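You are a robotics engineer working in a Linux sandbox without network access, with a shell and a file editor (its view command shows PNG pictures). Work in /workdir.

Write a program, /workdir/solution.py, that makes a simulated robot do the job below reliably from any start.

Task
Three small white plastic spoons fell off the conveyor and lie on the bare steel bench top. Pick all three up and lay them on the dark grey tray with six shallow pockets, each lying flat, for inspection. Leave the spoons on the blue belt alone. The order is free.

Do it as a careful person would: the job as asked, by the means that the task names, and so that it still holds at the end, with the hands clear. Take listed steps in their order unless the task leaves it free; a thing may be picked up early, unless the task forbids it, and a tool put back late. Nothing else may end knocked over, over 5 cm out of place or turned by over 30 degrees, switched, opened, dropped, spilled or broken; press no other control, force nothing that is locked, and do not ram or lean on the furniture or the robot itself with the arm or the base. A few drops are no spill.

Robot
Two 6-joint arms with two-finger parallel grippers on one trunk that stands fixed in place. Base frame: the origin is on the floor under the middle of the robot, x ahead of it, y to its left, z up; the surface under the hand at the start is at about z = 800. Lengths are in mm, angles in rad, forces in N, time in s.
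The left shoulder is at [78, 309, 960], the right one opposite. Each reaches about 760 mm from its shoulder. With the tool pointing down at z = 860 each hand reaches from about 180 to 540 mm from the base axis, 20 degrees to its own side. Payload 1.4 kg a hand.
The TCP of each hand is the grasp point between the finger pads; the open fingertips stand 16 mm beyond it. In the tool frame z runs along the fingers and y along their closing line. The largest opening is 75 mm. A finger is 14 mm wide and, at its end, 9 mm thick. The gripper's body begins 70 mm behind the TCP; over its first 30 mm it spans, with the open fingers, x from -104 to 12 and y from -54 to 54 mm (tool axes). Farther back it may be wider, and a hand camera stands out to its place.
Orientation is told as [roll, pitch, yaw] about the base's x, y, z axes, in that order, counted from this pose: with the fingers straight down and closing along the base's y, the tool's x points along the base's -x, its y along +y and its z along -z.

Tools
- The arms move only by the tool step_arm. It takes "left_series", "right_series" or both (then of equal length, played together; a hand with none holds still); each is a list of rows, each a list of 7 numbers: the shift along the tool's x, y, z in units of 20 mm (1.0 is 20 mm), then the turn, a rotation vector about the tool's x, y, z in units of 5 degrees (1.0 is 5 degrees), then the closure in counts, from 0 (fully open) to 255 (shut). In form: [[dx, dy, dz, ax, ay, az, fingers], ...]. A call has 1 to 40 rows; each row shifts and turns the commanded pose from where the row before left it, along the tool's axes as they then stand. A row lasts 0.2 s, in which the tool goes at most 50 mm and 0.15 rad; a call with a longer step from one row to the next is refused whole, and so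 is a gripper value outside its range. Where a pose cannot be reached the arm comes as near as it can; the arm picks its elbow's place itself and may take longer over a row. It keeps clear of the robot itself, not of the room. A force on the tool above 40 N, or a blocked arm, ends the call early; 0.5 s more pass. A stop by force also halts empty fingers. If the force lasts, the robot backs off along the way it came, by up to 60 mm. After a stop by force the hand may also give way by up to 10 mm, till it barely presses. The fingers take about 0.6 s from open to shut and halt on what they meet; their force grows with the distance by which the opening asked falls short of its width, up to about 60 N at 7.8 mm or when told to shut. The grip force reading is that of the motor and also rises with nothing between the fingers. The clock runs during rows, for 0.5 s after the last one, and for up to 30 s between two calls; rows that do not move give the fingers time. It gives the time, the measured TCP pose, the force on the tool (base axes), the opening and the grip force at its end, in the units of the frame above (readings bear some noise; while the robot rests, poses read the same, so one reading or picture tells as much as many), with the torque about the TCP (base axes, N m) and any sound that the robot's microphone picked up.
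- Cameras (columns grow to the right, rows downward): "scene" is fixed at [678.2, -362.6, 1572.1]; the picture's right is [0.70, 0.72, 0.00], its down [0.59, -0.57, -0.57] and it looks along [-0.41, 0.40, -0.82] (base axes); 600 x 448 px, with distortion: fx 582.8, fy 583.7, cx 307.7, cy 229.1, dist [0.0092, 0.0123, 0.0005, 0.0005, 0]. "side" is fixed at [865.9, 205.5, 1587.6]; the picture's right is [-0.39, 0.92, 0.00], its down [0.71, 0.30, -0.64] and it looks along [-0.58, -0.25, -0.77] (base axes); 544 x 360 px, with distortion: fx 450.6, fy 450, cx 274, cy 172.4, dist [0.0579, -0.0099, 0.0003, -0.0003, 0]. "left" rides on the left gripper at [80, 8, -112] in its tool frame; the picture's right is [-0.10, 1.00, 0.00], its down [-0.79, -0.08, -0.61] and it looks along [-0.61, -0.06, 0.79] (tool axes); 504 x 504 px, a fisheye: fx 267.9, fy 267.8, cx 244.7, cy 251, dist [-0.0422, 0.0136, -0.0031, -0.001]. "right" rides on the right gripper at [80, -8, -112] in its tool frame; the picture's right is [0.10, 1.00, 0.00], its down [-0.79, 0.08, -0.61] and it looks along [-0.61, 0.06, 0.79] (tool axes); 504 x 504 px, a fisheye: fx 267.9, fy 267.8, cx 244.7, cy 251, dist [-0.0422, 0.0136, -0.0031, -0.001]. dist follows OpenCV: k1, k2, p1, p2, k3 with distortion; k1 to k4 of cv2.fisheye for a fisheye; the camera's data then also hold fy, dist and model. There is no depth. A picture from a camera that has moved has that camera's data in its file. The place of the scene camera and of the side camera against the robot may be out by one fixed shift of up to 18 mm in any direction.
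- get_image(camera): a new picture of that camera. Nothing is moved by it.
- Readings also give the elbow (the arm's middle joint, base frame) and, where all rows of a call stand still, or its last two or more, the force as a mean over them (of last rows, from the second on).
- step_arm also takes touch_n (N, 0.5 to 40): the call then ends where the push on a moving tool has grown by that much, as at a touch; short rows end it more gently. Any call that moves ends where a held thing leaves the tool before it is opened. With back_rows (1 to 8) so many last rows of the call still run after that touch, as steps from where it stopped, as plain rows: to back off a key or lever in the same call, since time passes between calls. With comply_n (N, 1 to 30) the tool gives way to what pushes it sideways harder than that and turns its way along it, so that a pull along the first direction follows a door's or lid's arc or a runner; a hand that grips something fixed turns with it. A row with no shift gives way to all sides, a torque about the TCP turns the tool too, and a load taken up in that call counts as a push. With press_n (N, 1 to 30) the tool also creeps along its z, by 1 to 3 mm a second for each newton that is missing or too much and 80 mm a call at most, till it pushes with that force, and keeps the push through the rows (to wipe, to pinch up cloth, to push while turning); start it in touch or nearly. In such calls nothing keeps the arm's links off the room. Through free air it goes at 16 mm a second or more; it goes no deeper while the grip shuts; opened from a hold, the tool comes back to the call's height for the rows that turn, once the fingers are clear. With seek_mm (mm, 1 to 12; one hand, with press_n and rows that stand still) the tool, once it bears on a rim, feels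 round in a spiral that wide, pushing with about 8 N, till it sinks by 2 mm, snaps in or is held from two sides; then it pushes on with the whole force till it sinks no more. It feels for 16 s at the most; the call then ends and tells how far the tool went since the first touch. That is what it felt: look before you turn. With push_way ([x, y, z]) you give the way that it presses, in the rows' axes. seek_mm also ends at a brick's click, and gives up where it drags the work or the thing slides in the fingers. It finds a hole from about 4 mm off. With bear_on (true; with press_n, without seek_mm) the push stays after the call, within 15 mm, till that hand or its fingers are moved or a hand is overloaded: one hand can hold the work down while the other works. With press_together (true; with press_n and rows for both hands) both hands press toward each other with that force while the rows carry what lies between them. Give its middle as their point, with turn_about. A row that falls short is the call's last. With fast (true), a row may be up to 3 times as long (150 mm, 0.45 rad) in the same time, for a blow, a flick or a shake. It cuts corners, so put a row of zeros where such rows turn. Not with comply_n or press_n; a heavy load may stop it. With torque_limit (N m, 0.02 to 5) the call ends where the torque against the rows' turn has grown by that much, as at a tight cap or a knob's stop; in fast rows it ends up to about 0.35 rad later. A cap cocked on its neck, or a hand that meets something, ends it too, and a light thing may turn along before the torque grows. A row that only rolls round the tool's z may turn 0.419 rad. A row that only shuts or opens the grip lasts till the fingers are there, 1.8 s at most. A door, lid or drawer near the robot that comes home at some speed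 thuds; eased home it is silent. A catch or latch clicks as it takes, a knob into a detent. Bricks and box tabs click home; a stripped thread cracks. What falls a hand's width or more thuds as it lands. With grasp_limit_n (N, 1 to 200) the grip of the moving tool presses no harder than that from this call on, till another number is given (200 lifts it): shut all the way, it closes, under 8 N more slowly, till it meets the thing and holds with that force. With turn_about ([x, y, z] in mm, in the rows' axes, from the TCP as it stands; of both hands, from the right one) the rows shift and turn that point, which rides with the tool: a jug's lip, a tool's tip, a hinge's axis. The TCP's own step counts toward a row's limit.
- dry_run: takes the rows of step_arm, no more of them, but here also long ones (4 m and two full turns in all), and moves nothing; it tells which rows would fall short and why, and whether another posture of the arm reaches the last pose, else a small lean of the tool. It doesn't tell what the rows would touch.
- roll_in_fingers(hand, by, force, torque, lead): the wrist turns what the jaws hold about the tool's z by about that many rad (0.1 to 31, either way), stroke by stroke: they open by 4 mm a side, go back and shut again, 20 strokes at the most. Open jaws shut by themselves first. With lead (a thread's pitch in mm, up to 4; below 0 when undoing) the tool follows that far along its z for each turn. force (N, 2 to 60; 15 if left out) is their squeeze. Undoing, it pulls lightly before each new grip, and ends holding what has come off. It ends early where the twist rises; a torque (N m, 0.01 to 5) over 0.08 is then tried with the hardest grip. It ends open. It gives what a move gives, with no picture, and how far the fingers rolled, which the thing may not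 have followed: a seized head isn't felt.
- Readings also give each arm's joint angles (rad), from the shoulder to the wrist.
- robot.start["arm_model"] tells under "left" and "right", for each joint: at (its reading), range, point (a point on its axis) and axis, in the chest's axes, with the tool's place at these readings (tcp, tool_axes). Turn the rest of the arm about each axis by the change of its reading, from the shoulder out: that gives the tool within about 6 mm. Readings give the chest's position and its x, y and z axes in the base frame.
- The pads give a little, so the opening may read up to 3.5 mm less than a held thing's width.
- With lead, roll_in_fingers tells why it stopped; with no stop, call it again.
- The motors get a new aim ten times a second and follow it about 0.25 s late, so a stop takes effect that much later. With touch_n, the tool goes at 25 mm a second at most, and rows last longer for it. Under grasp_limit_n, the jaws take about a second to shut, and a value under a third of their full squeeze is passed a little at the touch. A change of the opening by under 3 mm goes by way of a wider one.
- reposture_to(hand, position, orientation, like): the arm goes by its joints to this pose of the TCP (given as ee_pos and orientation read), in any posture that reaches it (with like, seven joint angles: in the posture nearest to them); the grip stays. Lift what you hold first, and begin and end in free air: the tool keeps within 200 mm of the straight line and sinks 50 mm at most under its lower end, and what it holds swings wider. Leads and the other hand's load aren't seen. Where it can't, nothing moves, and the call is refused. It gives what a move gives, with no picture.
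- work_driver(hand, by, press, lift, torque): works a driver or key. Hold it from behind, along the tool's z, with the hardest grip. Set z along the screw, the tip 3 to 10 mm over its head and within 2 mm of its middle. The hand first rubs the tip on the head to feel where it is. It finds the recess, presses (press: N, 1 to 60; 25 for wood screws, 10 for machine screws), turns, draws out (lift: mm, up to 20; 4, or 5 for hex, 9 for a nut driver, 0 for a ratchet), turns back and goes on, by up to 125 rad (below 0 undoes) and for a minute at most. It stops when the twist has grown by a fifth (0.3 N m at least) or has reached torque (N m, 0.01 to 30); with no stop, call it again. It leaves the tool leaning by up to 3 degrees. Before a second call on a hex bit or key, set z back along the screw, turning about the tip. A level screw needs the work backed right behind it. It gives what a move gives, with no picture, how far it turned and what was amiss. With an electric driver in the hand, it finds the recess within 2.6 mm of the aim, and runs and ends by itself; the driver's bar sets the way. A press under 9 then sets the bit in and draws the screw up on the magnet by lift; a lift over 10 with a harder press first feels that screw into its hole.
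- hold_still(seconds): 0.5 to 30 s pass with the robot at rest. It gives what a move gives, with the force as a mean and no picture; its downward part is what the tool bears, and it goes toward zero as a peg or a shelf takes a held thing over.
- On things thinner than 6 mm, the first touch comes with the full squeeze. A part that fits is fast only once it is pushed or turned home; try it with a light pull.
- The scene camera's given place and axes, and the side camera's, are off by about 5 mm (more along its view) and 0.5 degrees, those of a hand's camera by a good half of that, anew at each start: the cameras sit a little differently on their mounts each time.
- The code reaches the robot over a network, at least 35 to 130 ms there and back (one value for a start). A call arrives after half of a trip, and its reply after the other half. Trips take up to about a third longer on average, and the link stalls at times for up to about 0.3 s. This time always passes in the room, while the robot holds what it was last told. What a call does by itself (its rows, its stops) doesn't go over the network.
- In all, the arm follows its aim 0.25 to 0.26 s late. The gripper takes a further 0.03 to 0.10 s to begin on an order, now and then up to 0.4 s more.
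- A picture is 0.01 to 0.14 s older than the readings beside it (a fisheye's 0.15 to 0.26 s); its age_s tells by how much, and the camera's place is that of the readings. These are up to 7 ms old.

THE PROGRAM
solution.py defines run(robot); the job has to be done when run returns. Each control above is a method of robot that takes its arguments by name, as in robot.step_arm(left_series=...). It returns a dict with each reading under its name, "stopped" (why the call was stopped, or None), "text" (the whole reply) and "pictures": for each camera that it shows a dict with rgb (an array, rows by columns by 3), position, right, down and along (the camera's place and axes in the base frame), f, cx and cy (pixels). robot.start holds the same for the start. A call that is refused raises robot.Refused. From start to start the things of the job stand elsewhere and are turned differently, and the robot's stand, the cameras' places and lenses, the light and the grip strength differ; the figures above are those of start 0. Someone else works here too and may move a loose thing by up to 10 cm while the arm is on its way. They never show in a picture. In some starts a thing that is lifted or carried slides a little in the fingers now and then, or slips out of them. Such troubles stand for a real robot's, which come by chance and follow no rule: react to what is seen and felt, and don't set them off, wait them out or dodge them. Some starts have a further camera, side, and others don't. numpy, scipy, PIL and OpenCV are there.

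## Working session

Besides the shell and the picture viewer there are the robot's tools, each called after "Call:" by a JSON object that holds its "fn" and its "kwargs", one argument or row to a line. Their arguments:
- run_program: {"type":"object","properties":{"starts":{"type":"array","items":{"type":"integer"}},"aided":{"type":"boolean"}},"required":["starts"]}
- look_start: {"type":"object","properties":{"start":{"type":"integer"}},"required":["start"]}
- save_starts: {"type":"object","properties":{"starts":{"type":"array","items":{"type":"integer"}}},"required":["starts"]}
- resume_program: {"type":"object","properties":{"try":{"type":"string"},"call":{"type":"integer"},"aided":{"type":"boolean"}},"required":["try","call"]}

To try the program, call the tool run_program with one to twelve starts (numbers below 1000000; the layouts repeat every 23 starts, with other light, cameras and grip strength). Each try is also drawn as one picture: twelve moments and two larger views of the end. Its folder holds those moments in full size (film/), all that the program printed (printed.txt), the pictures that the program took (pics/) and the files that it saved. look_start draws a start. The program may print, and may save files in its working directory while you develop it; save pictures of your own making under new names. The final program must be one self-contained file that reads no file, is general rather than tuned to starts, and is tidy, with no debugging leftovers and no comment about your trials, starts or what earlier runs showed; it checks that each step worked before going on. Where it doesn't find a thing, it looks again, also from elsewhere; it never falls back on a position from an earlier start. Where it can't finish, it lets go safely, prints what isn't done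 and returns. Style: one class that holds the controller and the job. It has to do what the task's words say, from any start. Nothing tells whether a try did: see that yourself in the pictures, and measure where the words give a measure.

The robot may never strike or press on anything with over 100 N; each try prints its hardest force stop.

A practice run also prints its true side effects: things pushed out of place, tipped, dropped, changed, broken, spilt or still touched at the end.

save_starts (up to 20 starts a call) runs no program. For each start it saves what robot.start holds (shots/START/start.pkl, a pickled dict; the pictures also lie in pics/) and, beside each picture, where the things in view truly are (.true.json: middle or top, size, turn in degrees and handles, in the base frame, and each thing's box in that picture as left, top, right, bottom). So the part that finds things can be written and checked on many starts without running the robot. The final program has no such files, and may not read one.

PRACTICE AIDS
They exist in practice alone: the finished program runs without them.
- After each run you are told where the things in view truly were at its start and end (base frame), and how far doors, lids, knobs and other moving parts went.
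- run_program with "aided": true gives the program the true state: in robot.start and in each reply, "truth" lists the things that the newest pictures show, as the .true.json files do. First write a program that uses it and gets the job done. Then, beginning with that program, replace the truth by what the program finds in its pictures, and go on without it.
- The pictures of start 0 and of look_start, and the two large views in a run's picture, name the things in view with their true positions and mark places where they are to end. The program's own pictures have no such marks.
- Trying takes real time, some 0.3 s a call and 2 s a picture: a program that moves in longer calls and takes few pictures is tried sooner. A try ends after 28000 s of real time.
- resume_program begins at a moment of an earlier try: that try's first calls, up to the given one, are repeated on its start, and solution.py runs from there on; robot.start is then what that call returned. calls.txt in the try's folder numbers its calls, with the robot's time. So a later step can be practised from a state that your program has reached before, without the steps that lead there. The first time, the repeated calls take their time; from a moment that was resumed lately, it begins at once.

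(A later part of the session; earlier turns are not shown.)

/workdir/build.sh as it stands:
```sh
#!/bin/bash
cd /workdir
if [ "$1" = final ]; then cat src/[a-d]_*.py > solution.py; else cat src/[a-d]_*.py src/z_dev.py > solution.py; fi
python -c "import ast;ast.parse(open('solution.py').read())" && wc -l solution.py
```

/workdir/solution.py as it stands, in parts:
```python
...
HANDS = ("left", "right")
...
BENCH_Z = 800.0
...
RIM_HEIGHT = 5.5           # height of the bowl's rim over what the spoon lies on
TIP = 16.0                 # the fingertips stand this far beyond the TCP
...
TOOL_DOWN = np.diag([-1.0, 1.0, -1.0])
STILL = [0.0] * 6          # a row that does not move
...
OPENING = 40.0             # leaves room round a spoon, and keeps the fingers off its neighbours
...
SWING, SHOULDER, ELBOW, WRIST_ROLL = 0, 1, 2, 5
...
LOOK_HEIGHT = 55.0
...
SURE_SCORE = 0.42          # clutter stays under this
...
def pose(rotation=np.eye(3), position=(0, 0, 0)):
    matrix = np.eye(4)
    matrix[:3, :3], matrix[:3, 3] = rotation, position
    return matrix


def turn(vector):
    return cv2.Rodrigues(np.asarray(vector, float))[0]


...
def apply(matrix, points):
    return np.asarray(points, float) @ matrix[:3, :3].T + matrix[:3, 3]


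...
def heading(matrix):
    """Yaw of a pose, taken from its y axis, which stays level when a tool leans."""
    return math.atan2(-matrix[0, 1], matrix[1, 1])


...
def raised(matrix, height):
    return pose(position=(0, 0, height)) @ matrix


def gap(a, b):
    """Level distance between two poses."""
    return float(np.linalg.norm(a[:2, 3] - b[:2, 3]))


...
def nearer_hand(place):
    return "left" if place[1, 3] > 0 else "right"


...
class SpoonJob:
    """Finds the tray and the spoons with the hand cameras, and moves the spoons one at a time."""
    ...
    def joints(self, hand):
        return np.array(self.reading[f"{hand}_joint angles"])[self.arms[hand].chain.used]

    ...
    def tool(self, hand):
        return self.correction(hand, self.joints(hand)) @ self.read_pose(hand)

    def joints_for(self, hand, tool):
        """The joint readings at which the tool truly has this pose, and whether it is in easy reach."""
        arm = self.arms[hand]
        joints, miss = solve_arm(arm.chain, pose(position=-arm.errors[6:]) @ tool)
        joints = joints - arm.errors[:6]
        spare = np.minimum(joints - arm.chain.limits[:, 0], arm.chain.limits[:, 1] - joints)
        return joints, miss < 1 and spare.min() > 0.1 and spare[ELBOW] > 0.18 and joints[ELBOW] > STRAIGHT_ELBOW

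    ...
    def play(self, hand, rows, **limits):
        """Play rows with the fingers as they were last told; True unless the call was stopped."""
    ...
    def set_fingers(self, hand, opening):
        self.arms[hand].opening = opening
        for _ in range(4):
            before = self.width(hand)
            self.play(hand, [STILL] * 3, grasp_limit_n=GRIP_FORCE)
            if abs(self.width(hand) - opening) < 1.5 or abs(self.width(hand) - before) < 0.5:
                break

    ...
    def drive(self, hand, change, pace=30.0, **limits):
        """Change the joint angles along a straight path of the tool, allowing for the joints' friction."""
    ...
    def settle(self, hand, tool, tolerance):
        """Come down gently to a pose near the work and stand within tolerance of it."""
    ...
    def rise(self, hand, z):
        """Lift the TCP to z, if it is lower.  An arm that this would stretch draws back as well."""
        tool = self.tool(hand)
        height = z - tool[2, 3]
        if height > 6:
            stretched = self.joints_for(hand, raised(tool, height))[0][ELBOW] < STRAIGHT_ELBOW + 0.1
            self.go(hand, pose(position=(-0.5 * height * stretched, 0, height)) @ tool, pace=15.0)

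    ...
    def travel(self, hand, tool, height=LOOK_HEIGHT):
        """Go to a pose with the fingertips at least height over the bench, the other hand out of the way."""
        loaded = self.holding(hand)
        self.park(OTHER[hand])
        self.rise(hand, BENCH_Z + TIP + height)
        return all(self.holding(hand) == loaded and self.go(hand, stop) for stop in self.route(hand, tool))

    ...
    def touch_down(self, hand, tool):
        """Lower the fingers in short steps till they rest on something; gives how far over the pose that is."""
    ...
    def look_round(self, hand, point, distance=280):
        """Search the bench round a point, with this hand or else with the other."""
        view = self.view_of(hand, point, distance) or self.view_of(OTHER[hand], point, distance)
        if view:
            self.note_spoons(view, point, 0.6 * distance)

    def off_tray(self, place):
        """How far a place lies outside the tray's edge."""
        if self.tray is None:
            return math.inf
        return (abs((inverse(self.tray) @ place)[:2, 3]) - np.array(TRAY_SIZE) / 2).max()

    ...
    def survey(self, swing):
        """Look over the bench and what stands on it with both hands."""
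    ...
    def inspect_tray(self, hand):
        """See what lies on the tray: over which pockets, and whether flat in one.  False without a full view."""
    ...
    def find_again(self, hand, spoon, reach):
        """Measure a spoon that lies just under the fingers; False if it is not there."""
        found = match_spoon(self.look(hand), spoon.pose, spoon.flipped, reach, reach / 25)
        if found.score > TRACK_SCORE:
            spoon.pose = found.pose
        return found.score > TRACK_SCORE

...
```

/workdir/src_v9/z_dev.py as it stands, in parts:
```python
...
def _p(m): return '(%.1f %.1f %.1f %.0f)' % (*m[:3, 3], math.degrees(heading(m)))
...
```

View /workdir/v/a.png

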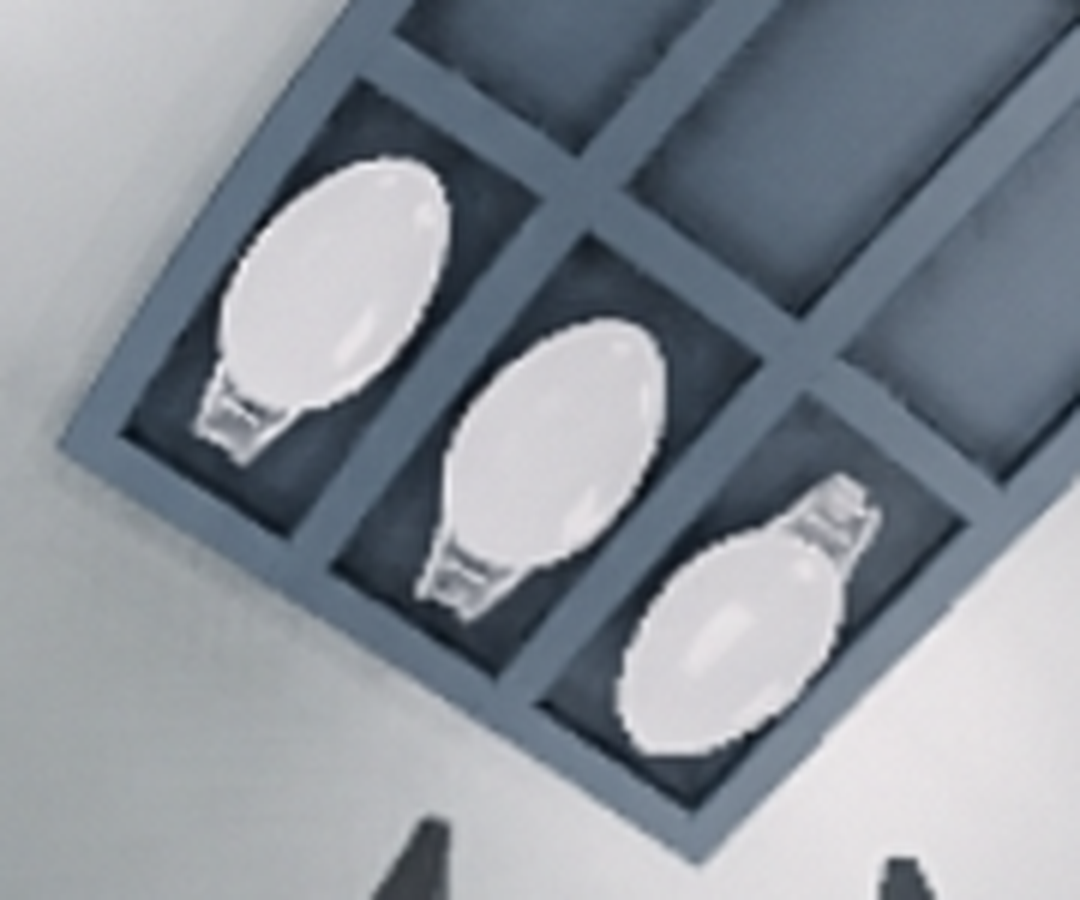

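```bash
cd /workdir && cat > harness_rake2.py <<'E'


# ======== practice harness: draw a spoon back with slanting shut fingers
def tool_raking(point, tilt, side):
    rotation = turn((0, -tilt, 0)) @ turn((0, 0, side * math.pi / 2)) @ TOOL_DOWN
    return pose(rotation, point - rotation @ (0, -4 * np.sign(rotation[2, 1]), TIP))
def _rake(j, spoon, tilt, beyond, force):
    def aim(x, z):
        return tool_raking(spoon.pose[:3, 3] + (x, 0, z), tilt, side)
    options = []
    for hand, side in itertools.product(HANDS, (-1, 1)):
        (q, ok), ok2 = j.joints_for(hand, aim(beyond, 0)), j.joints_for(hand, aim(-60, 50))[1]
        if ok and ok2: options.append((abs(q[WRIST_ROLL]) + abs(q[SWING]), hand, side))
    if not options: return print('DROPPED no stance')
    _, hand, side = min(options)
    def tip(): t = j.tool(hand); return (apply(t, (0, -4 * np.sign(t[2, 1]), TIP)) - spoon.pose[:3, 3]).round(1).tolist(), round(math.degrees(math.acos(-t[2, 2])))
    j.rise(hand, BENCH_Z + TIP + LOOK_HEIGHT); j.set_fingers(hand, 0)
    if not j.travel(hand, aim(-60, 50)): return print('DROPPED no travel')
    back = -8 - (13 + 18 * abs(math.cos(heading(spoon.pose))))
    j.settle(hand, aim(back, 8), 1.5)
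    h = j.touch_down(hand, aim(back, -RIM_HEIGHT))
    spoon.pose = raised(spoon.pose, h)
    b = j.find_again(hand, spoon, 12)
    j.settle(hand, aim(back, 5), 1.5)
    for _ in range(3):
        j.drive(hand, j.joints_for(hand, aim(beyond, 4))[0] - j.joints(hand), pace=5.0)
        if gap(j.tool(hand), aim(beyond, 4)) < 2.5: break
    t0 = tip()
    press = dict(press_n=force, push_way=(-j.tool(hand)[2, :3]).tolist())
    j.play(hand, [STILL] * 8, **press)
    t1 = tip(); f1 = j.reading[hand + '_ft_force']
    target = pose(position=(-45, 0, 0)) @ j.tool(hand)
    for _ in range(3):
        target[2, 3] = j.tool(hand)[2, 3]
        change = j.joints_for(hand, target)[0] - j.joints(hand)
        if not j.drive(hand, change, pace=4.0, **press) or gap(target, j.tool(hand)) < 2: break
    t2 = tip()
    j.rise(hand, BENCH_Z + TIP + LOOK_HEIGHT); j.set_fingers(hand, OPENING)
    print('DROPPED   ', hand, side, b, 'h %.1f' % h, t0, t1, t2)
def _work(j):
    j.survey(0.0); j.checked = j.inspect_tray('right')
    for tilt, beyond, force in _CASES:
        ok = [s for s in j.loose if s.score > SURE_SCORE and s.pose[0, 3] > 390 and j.off_tray(s.pose) > 45 and j.off_tray(pose(position=(-60, 0, 0)) @ s.pose) > 45]
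        if not ok: break
        spoon = max(ok, key=lambda s: s.pose[0, 3])
        j.look_round(nearer_hand(spoon.pose), spoon.pose[:2, 3], 225); before = spoon.pose.copy()
        _rake(j, spoon, math.radians(tilt), beyond, force)
        j.look_round(nearer_hand(before), before[:2, 3], 225)
        now = min((s for s in j.loose if s.score > SURE_SCORE), key=lambda s: gap(s.pose, before))
        print('DROPPED', (tilt, beyond, force), _p(before), 'moved', (now.pose - before)[:2, 3].round(), round(math.degrees(heading(now.pose))), 'F' * now.flipped)
SpoonJob.work = _work
_CASES = [(42, 0, 2), (42, 4, 2), (42, 8, 2), (42, 0, 2), (42, 4, 2), (42, 8, 2), (42, 12, 2), (42, 4, 2)]
E
./build.sh && cat harness_rake2.py >> solution.py; cat layouts.txt | cut -c1-200 | head -30
```

```text
1408 solution.py
0 ['scene', 'right', 'left', 'side'] [286.0, 434.0, 965.7] [340.5, -196.8, 967.1] [-0.0, 0.0, 960.1] [ 678.2 -362.6 1572.1] (448, 600, 3)
     batch card [551.0, 625.0, 801.0] [127.0, 76.0, 2.0] -86.0 0
     batch tub [671.0, 305.0, 829.0] [98.0, 98.0, 57.0] -90.0 0
     bench scale [601.0, 450.0, 821.0] [140.0, 190.0, 42.0] -90.0 0
     catch tray [704.0, -171.0, 825.0] [370.0, 201.0, 50.0] -90.0 0
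     plastic spoon [538.0, 152.0, 803.0] [52.0, 26.0, 6.0] -21.0 0
     plastic spoon [382.0, -265.0, 803.0] [52.0, 26.0, 6.0] 163.0 0
     plastic spoon [392.0, -158.0, 803.0] [52.0, 26.0, 6.0] 15.0 0
     sample cup [546.0, 300.0, 828.0] [84.0, 82.0, 55.0] -90.0 0
     sample tray [432.0, -23.0, 805.0] [152.0, 124.0, 11.0] -85.0 0
     scrap cup [625.0, -485.0, 828.0] [84.0, 82.0, 55.0] -90.0 0
     tub lid [671.0, 305.0, 856.0] [106.0, 106.0, 10.0] -90.0 0
1 ['scene', 'right', 'left', 'side'] [321.8, 86.0, 968.6] [303.9, -135.6, 967.7] [-0.0, -0.0, 959.9] [ 646.  -355.8 1485.3] (448, 600, 3)
     batch tub [685.0, 305.0, 829.0] [98.0, 98.0, 57.0] -90.0 0
     catch tray [654.0, -171.0, 825.0] [370.0, 201.0, 50.0] -90.0 0
     plastic spoon [303.0, 42.0, 803.0] [52.0, 26.0, 6.0] -76.0 0
     plastic spoon [402.0, -186.0, 803.0] [52.0, 26.0, 6.0] 151.0 0
     plastic spoon [294.0, -184.0, 803.0] [52.0, 26.0, 6.0] 162.0 0
     sample cup [560.0, 300.0, 828.0] [84.0, 82.0, 55.0] -90.0 0
     sample tray [457.0, 80.0, 805.0] [152.0, 124.0, 11.0] 174.0 0
     tub lid [685.0, 305.0, 856.0] [106.0, 106.0, 10.0] -90.0 0
2 ['scene', 'right', 'left', 'side'] [305.0, 132.4, 1005.6] [245.1, -115.4, 1022.6] [0.0, 0.0, 960.2] [ 476.2  580.4 1316.7] (448, 600, 3)
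     catch tray [604.0, -121.0, 825.0] [370.0, 201.0, 50.0] -90.0 0
     plastic spoon [426.0, 174.0, 803.0] [52.0, 26.0, 6.0] -16.0 0
     plastic spoon [466.0, -157.0, 803.0] [52.0, 26.0, 6.0] -73.0 0
     plastic spoon [342.0, -206.0, 803.0] [52.0, 26.0, 6.0] -46.0 0
     sample cup [535.0, 350.0, 828.0] [84.0, 82.0, 55.0] -90.0 0
     sample tray [404.0, 67.0, 805.0] [152.0, 124.0, 11.0] 170.0 0
     tub lid [660.0, 355.0, 856.0] [106.0, 106.0, 10.0] -90.0 0
3 ['scene', 'right', 'left', 'side'] [273.2, 5.4, 968.7] [331.2, -298.7, 966.9] [0.0, -0.0, 960.0] [  82.  -693.6 1369.7] (448, 600, 3)
```

Call:
{"fn": "run_program", "kwargs": {
  "starts": [20,16,6,14],
  "aided": true
}}

```text
start 20: the program ran to its end; ended at 655 s after 305 calls; force stops 0; side effects: none; picture: runs/054_start20/film.png
truly, at the start (base frame, mm): plastic spoon middle [573.0, 139.0, 803.0], turned -156.0 degrees; sample tray middle [386.0, 27.0, 805.0], turned 179.0 degrees; plastic spoon middle [486.0, -189.0, 803.0], turned -20.0 degrees; plastic spoon middle [364.0, -284.0, 803.0], turned 148.0 degrees; tare key middle [562.0, 439.0, 836.0], slid to -0.0 (shut 0.0, open 2.0); sample cup middle [575.0, 332.0, 828.0], turned -90.0 degrees; bench scale middle [630.0, 482.0, 821.0], turned -90.0 degrees; catch tray middle [654.0, -171.0, 825.0], turned -90.0 degrees; batch card middle [580.0, 657.0, 801.0], turned -86.0 degrees
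truly, at the end (base frame, mm): plastic spoon middle [394.0, 149.0, 803.0], turned -164.0 degrees; sample tray middle [386.0, 27.0, 805.0], turned 179.0 degrees; plastic spoon middle [373.0, -197.0, 803.0], turned -32.0 degrees; plastic spoon middle [364.0, -284.0, 803.0], turned 148.0 degrees; tare key middle [562.0, 439.0, 836.0], slid to -0.0 (shut 0.0, open 2.0); sample cup middle [575.0, 332.0, 828.0], turned -90.0 degrees; scrap cup middle [575.0, -485.0, 828.0], turned -90.0 degrees; start button middle [572.0, -605.0, 874.0], slid to -0.0 (shut 0.0, open 4.0); bench scale middle [630.0, 482.0, 821.0], turned -90.0 degrees
truly, parts that move: tare key slides from 0 (shut) to 2 (open) mm: -0 at the start, -0 to -0 on the way, -0 at the end; start button slides from 0 (shut) to 4 (open) mm: -0 at the start, -0 to -0 on the way, -0 at the end; encoder arm turns from 0 (shut) to 100 (open) degrees: -0 at the start, -0 to -0 on the way, -0 at the end; measuring wheel turns from 0 (shut) to 360 (open) degrees: -0 at the start, -0 to -0 on the way, -0 at the end
Not done: 0 of 3 spoons lie on the tray, 0 of them flat in a pocket.

start 16: the program ran to its end; ended at 674 s after 321 calls; force stops 0; side effects: none; picture: runs/054_start16/film.png
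truly, at the start (base frame, mm): plastic spoon middle [527.0, 224.0, 803.0], turned 16.0 degrees; sample tray middle [503.0, -108.0, 805.0], turned 6.0 degrees; plastic spoon middle [431.0, -288.0, 803.0], turned -114.0 degrees; plastic spoon middle [338.0, -137.0, 803.0], turned 134.0 degrees; tare key middle [587.0, 407.0, 836.0], slid to -0.0 (shut 0.0, open 2.0); sample cup middle [600.0, 300.0, 828.0], turned -90.0 degrees; bench scale middle [655.0, 450.0, 821.0], turned -90.0 degrees; batch card middle [605.0, 625.0, 801.0], turned -86.0 degrees; scrap cup middle [625.0, -485.0, 828.0], turned -90.0 degrees; catch tray middle [704.0, -171.0, 825.0], turned -90.0 degrees
truly, at the end (base frame, mm): plastic spoon middle [404.0, 236.0, 803.0], turned 18.0 degrees; sample tray middle [503.0, -108.0, 805.0], turned 6.0 degrees; plastic spoon middle [371.0, -276.0, 803.0], turned -147.0 degrees; plastic spoon middle [338.0, -137.0, 803.0], turned 134.0 degrees; tare key middle [587.0, 407.0, 836.0], slid to -0.0 (shut 0.0, open 2.0); sample cup middle [600.0, 300.0, 828.0], turned -90.0 degrees; scrap cup middle [625.0, -485.0, 828.0], turned -90.0 degrees
truly, parts that move: tare key slides from 0 (shut) to 2 (open) mm: -0 at the start, -0 to -0 on the way, -0 at the end; encoder arm turns from 0 (shut) to 100 (open) degrees: -0 at the start, -0 to -0 on the way, -0 at the end; measuring wheel turns from 0 (shut) to 360 (open) degrees: -0 at the start, -0 to -0 on the way, -0 at the end; start button slides from 0 (shut) to 4 (open) mm: -0 at the start, -0 to -0 on the way, -0 at the end; speed dial turns from 0 (shut) to 120 (open) degrees: 0 at the start, 0 to 0 on the way, 0 at the end; stop button slides from 0 (shut) to 4 (open) mm: -0 at the start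, -0 to -0 on the way, -0 at the end
Not done: 0 of 3 spoons lie on the tray, 0 of them flat in a pocket.

start 6: the program ran to its end; ended at 320 s after 144 calls; force stops 0; side effects: none; picture: runs/054_start6/film.png
truly, at the start (base frame, mm): plastic spoon middle [382.0, 164.0, 803.0], turned -175.0 degrees; sample tray middle [305.0, 14.0, 805.0], turned 89.0 degrees; plastic spoon middle [493.0, -77.0, 803.0], turned -93.0 degrees; plastic spoon middle [421.0, -160.0, 803.0], turned 141.0 degrees; tare key middle [536.0, 457.0, 836.0], slid to -0.0 (shut 0.0, open 2.0); sample cup middle [549.0, 350.0, 828.0], turned -90.0 degrees; bench scale middle [604.0, 500.0, 821.0], turned -90.0 degrees; catch tray middle [654.0, -121.0, 825.0], turned -90.0 degrees; batch card middle [554.0, 675.0, 801.0], turned -86.0 degrees; scrap cup middle [575.0, -435.0, 828.0], turned -90.0 degrees; measuring wheel middle [715.0, 44.0, 932.0], turned to -0.0 degrees (shut 0.0, open 360.0); tub lid middle [674.0, 355.0, 856.0], turned -90.0 degrees
truly, at the end (base frame, mm): plastic spoon middle [382.0, 164.0, 803.0], turned -175.0 degrees; sample tray middle [305.0, 14.0, 805.0], turned 89.0 degrees; plastic spoon middle [440.0, -70.0, 803.0], turned -93.0 degrees; plastic spoon middle [363.0, -166.0, 803.0], turned 144.0 degrees; sample cup middle [549.0, 350.0, 828.0], turned -90.0 degrees; tare key middle [536.0, 457.0, 836.0], slid to -0.0 (shut 0.0, open 2.0); scrap cup middle [575.0, -435.0, 828.0], turned -90.0 degrees; start button middle [572.0, -555.0, 874.0], slid to -0.0 (shut 0.0, open 4.0); bench scale middle [604.0, 500.0, 821.0], turned -90.0 degrees
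truly, parts that move: tare key slides from 0 (shut) to 2 (open) mm: -0 at the start, -0 to -0 on the way, -0 at the end; measuring wheel turns from 0 (shut) to 360 (open) degrees: -0 at the start, -0 to -0 on the way, -0 at the end; start button slides from 0 (shut) to 4 (open) mm: -0 at the start, -0 to -0 on the way, -0 at the end; encoder arm turns from 0 (shut) to 100 (open) degrees: -0 at the start, -0 to -0 on the way, -0 at the end; speed dial turns from 0 (shut) to 120 (open) degrees: 0 at the start, 0 to 0 on the way, 0 at the end; stop button slides from 0 (shut) to 4 (open) mm: -0 at the start, -0 to -0 on the way, -0 at the end
Not done: 0 of 3 spoons lie on the tray, 0 of them flat in a pocket.

start 14: the program ran to its end; ended at 482 s after 227 calls; force stops 0; side effects: none; picture: runs/054_start14/film.png
truly, at the start (base frame, mm): plastic spoon middle [341.0, 210.0, 803.0], turned -131.0 degrees; sample tray middle [381.0, -8.0, 805.0], turned -33.0 degrees; plastic spoon middle [528.0, -102.0, 803.0], turned 105.0 degrees; plastic spoon middle [387.0, -236.0, 803.0], turned 12.0 degrees; tare key middle [554.0, 457.0, 836.0], slid to -0.0 (shut 0.0, open 2.0); sample cup middle [567.0, 350.0, 828.0], turned -90.0 degrees; scrap cup middle [625.0, -435.0, 828.0], turned -90.0 degrees; catch tray middle [704.0, -121.0, 825.0], turned -90.0 degrees; bench scale middle [622.0, 500.0, 821.0], turned -90.0 degrees; batch card middle [572.0, 675.0, 801.0], turned -86.0 degrees; start button middle [622.0, -555.0, 874.0], slid to -0.0 (shut 0.0, open 4.0)
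truly, at the end (base frame, mm): plastic spoon middle [341.0, 210.0, 803.0], turned -131.0 degrees; sample tray middle [381.0, -8.0, 805.0], turned -33.0 degrees; plastic spoon middle [472.0, -120.0, 803.0], turned 76.0 degrees; plastic spoon middle [387.0, -236.0, 803.0], turned 12.0 degrees; sample cup middle [567.0, 350.0, 828.0], turned -90.0 degrees; tare key middle [554.0, 457.0, 836.0], slid to -0.0 (shut 0.0, open 2.0); scrap cup middle [625.0, -435.0, 828.0], turned -90.0 degrees; bench scale middle [622.0, 500.0, 821.0], turned -90.0 degrees; start button middle [622.0, -555.0, 874.0], slid to -0.0 (shut 0.0, open 4.0)
truly, parts that move: tare key slides from 0 (shut) to 2 (open) mm: -0 at the start, -0 to -0 on the way, -0 at the end; start button slides from 0 (shut) to 4 (open) mm: -0 at the start, -0 to -0 on the way, -0 at the end; encoder arm turns from 0 (shut) to 100 (open) degrees: -0 at the start, -0 to -0 on the way, -0 at the end; measuring wheel turns from 0 (shut) to 360 (open) degrees: -0 at the start, -0 to -0 on the way, -0 at the end
Not done: 0 of 3 spoons lie on the tray, 0 of them flat in a pocket.
```

```bash
cd /workdir && cp good_051.py solution.py; grep -h DROPPED runs/054_*/trace.txt | cut -c9-230
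```

```text
   right 1 True h 4.2 ([0.4, -1.1, 6.0], 43) ([-0.0, -1.8, -5.3], 42) ([-42.2, 7.4, -8.6], 43)
(42, 0, 2) (524.1 -97.7 805.5 104) moved [ 55. -15.] 114 
   right 1 True h 4.0 ([3.4, -0.8, 6.5], 42) ([9.0, 1.4, 1.1], 44) ([-34.2, 8.1, -8.0], 44)
(42, 4, 2) (580.6 -112.3 805.5 113) moved [9. 3.] 110 
   right 1 True h 4.3 ([7.0, 0.0, 4.6], 42) ([11.2, 1.9, 1.1], 43) ([-31.2, 5.4, -2.2], 44)
(42, 8, 2) (588.8 -109.3 805.5 112) moved [-60.   0.] 112 
   right 1 True h 4.0 ([0.2, -0.2, 5.6], 43) ([4.5, 0.2, 0.3], 44) ([-37.7, 8.0, -8.2], 44)
(42, 0, 2) (528.2 -109.3 805.5 112) moved [ 9. -2.] 106 
   right 1 True h 4.0 ([3.6, 1.7, 7.1], 42) ([9.2, 3.5, 0.7], 44) ([-30.6, 10.0, -7.8], 44)
(42, 4, 2) (536.6 -111.2 805.5 105) moved [5. 1.] 97 
   right 1 True h 3.9 ([7.1, -1.0, 3.8], 42) ([12.7, 0.3, -0.4], 44) ([-29.1, 5.6, -4.5], 45)
(42, 8, 2) (541.8 -110.8 805.5 97) moved [-72.  -5.] 76 
   left -1 True h 3.5 ([0.4, -1.0, 3.4], 42) ([8.0, -1.8, -0.6], 44) ([-28.3, -5.1, -4.6], 46)
(42, 0, 2) (528.5 228.1 805.5 16) moved [-61.   8.] 16 
   left -1 True h 3.8 ([3.7, -2.2, 1.3], 42) ([10.2, -2.0, -0.3], 43) ([-25.6, -5.2, -3.4], 45)
(42, 4, 2) (465.9 234.0 805.5 16) moved [-60.   8.] 18 
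   right 1 True h 4.7 ([4.5, -1.1, 0.4], 41) ([11.8, 0.3, -1.7], 43) ([-20.0, 1.9, -9.9], 46)
(42, 8, 2) (427.0 -294.2 805.5 -113) moved [ 7. -1.] -108 
   right 1 True h 5.2 ([1.6, 1.0, 7.0], 42) ([8.8, 1.8, -3.6], 45) ([-28.7, 5.5, -9.8], 46)
(42, 0, 2) (433.9 -295.5 805.5 -107) moved [13.  1.] -106 
   right 1 True h 3.8 ([2.5, -0.1, 0.3], 41) ([11.1, 0.3, -4.8], 43) ([-22.9, 2.3, -9.2], 46)
(42, 4, 2) (446.2 -293.0 805.5 -105) moved [16. -1.] -94 
   right 1 True h 4.6 ([5.8, -0.2, 0.8], 42) ([14.3, -0.2, -0.4], 44) ([-21.7, 2.7, -8.6], 46)
(42, 8, 2) (463.8 -294.7 805.5 -94) moved [ 9. -0.] -92 
   right 1 True h 4.2 ([13.3, -0.2, 4.8], 42) ([20.9, 2.0, -6.2], 44) ([-15.8, 5.9, -9.7], 45)
(42, 12, 2) (472.9 -293.5 805.5 -93) moved [-59.  16.] -144 
   right 1 True h 3.6 ([3.4, 0.2, 1.0], 41) ([13.7, 1.0, -0.5], 44) ([-25.7, 3.5, -3.1], 46)
(42, 4, 2) (413.2 -276.2 805.5 -144) moved [-48.  -5.] -147 
   left -1 True h 4.2 ([-0.8, 1.0, 3.1], 42) ([4.5, 0.1, 1.0], 44) ([-35.2, -5.1, -7.8], 45)
(42, 0, 2) (566.3 124.4 805.5 -157) moved [6. 0.] -153 
   left -1 True h 4.3 ([3.9, -1.7, 6.0], 42) ([9.0, -3.6, 0.9], 44) ([-33.7, -5.4, -1.6], 44)
(42, 4, 2) (573.3 127.0 805.5 -152) moved [-61.   1.] -159 
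   left -1 True h 3.8 ([6.8, 0.8, 4.3], 42) ([11.9, 0.3, 0.9], 43) ([-31.4, -3.8, -2.3], 44)
(42, 8, 2) (511.0 126.2 805.5 -159) moved [-63.   9.] -163 
   right 1 True h 5.2 ([-0.4, -2.1, 3.8], 42) ([5.3, -1.0, -0.5], 43) ([-35.8, 0.6, -7.2], 44)
(42, 0, 2) (477.7 -199.6 805.5 -21) moved [-22.   2.] -28 
   right 1 True h 6.0 ([5.3, -0.3, 1.9], 42) ([10.6, 0.5, -1.2], 43) ([-27.6, 6.4, -6.9], 45)
(42, 4, 2) (457.5 -193.0 805.5 -27) moved [-63. -16.] -30 
   left -1 True h 3.8 ([8.4, 1.5, 2.0], 42) ([13.5, -0.7, 0.7], 43) ([-30.0, -4.1, -2.5], 44)
(42, 8, 2) (447.5 134.1 805.5 -164) moved [-63.   8.] -164 
   right 1 True h 6.8 ([9.6, 0.3, -1.8], 41) ([16.5, 1.0, -6.1], 43) ([-18.2, 12.3, -12.9], 45)
(42, 12, 2) (393.0 -207.7 805.5 -30) moved [23. 12.] -33 
   right 1 True h 5.5 ([3.9, 1.7, 4.9], 42) ([10.0, 3.4, -0.1], 44) ([-28.6, 8.7, -4.4], 45)
(42, 4, 2) (416.2 -193.4 805.5 -33) moved [-54. -14.] -34 
   left -1 True h 7.8 ([-0.0, 0.8, 3.6], 42) ([0.4, 1.5, -2.5], 42) ([-44.4, -2.8, -5.6], 42)
(42, 0, 2) (495.4 -86.2 805.5 -94) moved [6. 1.] -93 
   left -1 True h 7.7 ([4.2, -0.0, 7.2], 42) ([7.0, -3.1, 1.3], 43) ([-39.1, -4.9, -0.9], 43)
(42, 4, 2) (502.9 -87.4 805.5 -93) moved [-62.  11.] -94 
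   right 1 True h 4.6 ([7.3, 2.2, 1.4], 42) ([13.4, 3.9, 0.1], 44) ([-27.5, 9.1, -2.4], 44)
(42, 8, 2) (417.4 -162.9 805.5 141) moved [-58.  -4.] 143 
```

```bash
cd /workdir && ./build.sh final && md5sum solution.py good_051.py && grep -n -E "open\(|truth|pickle|import " solution.py
```

```text
1333 solution.py
12894728a0d3fff9dd32c02ac8802c62  solution.py
12894728a0d3fff9dd32c02ac8802c62  good_051.py
5:import itertools
6:import math
7:from types import SimpleNamespace
9:import cv2
10:import numpy as np
11:from scipy.ndimage import map_coordinates, maximum_filter, uniform_filter1d
12:from scipy.spatial.transform import Rotation
```

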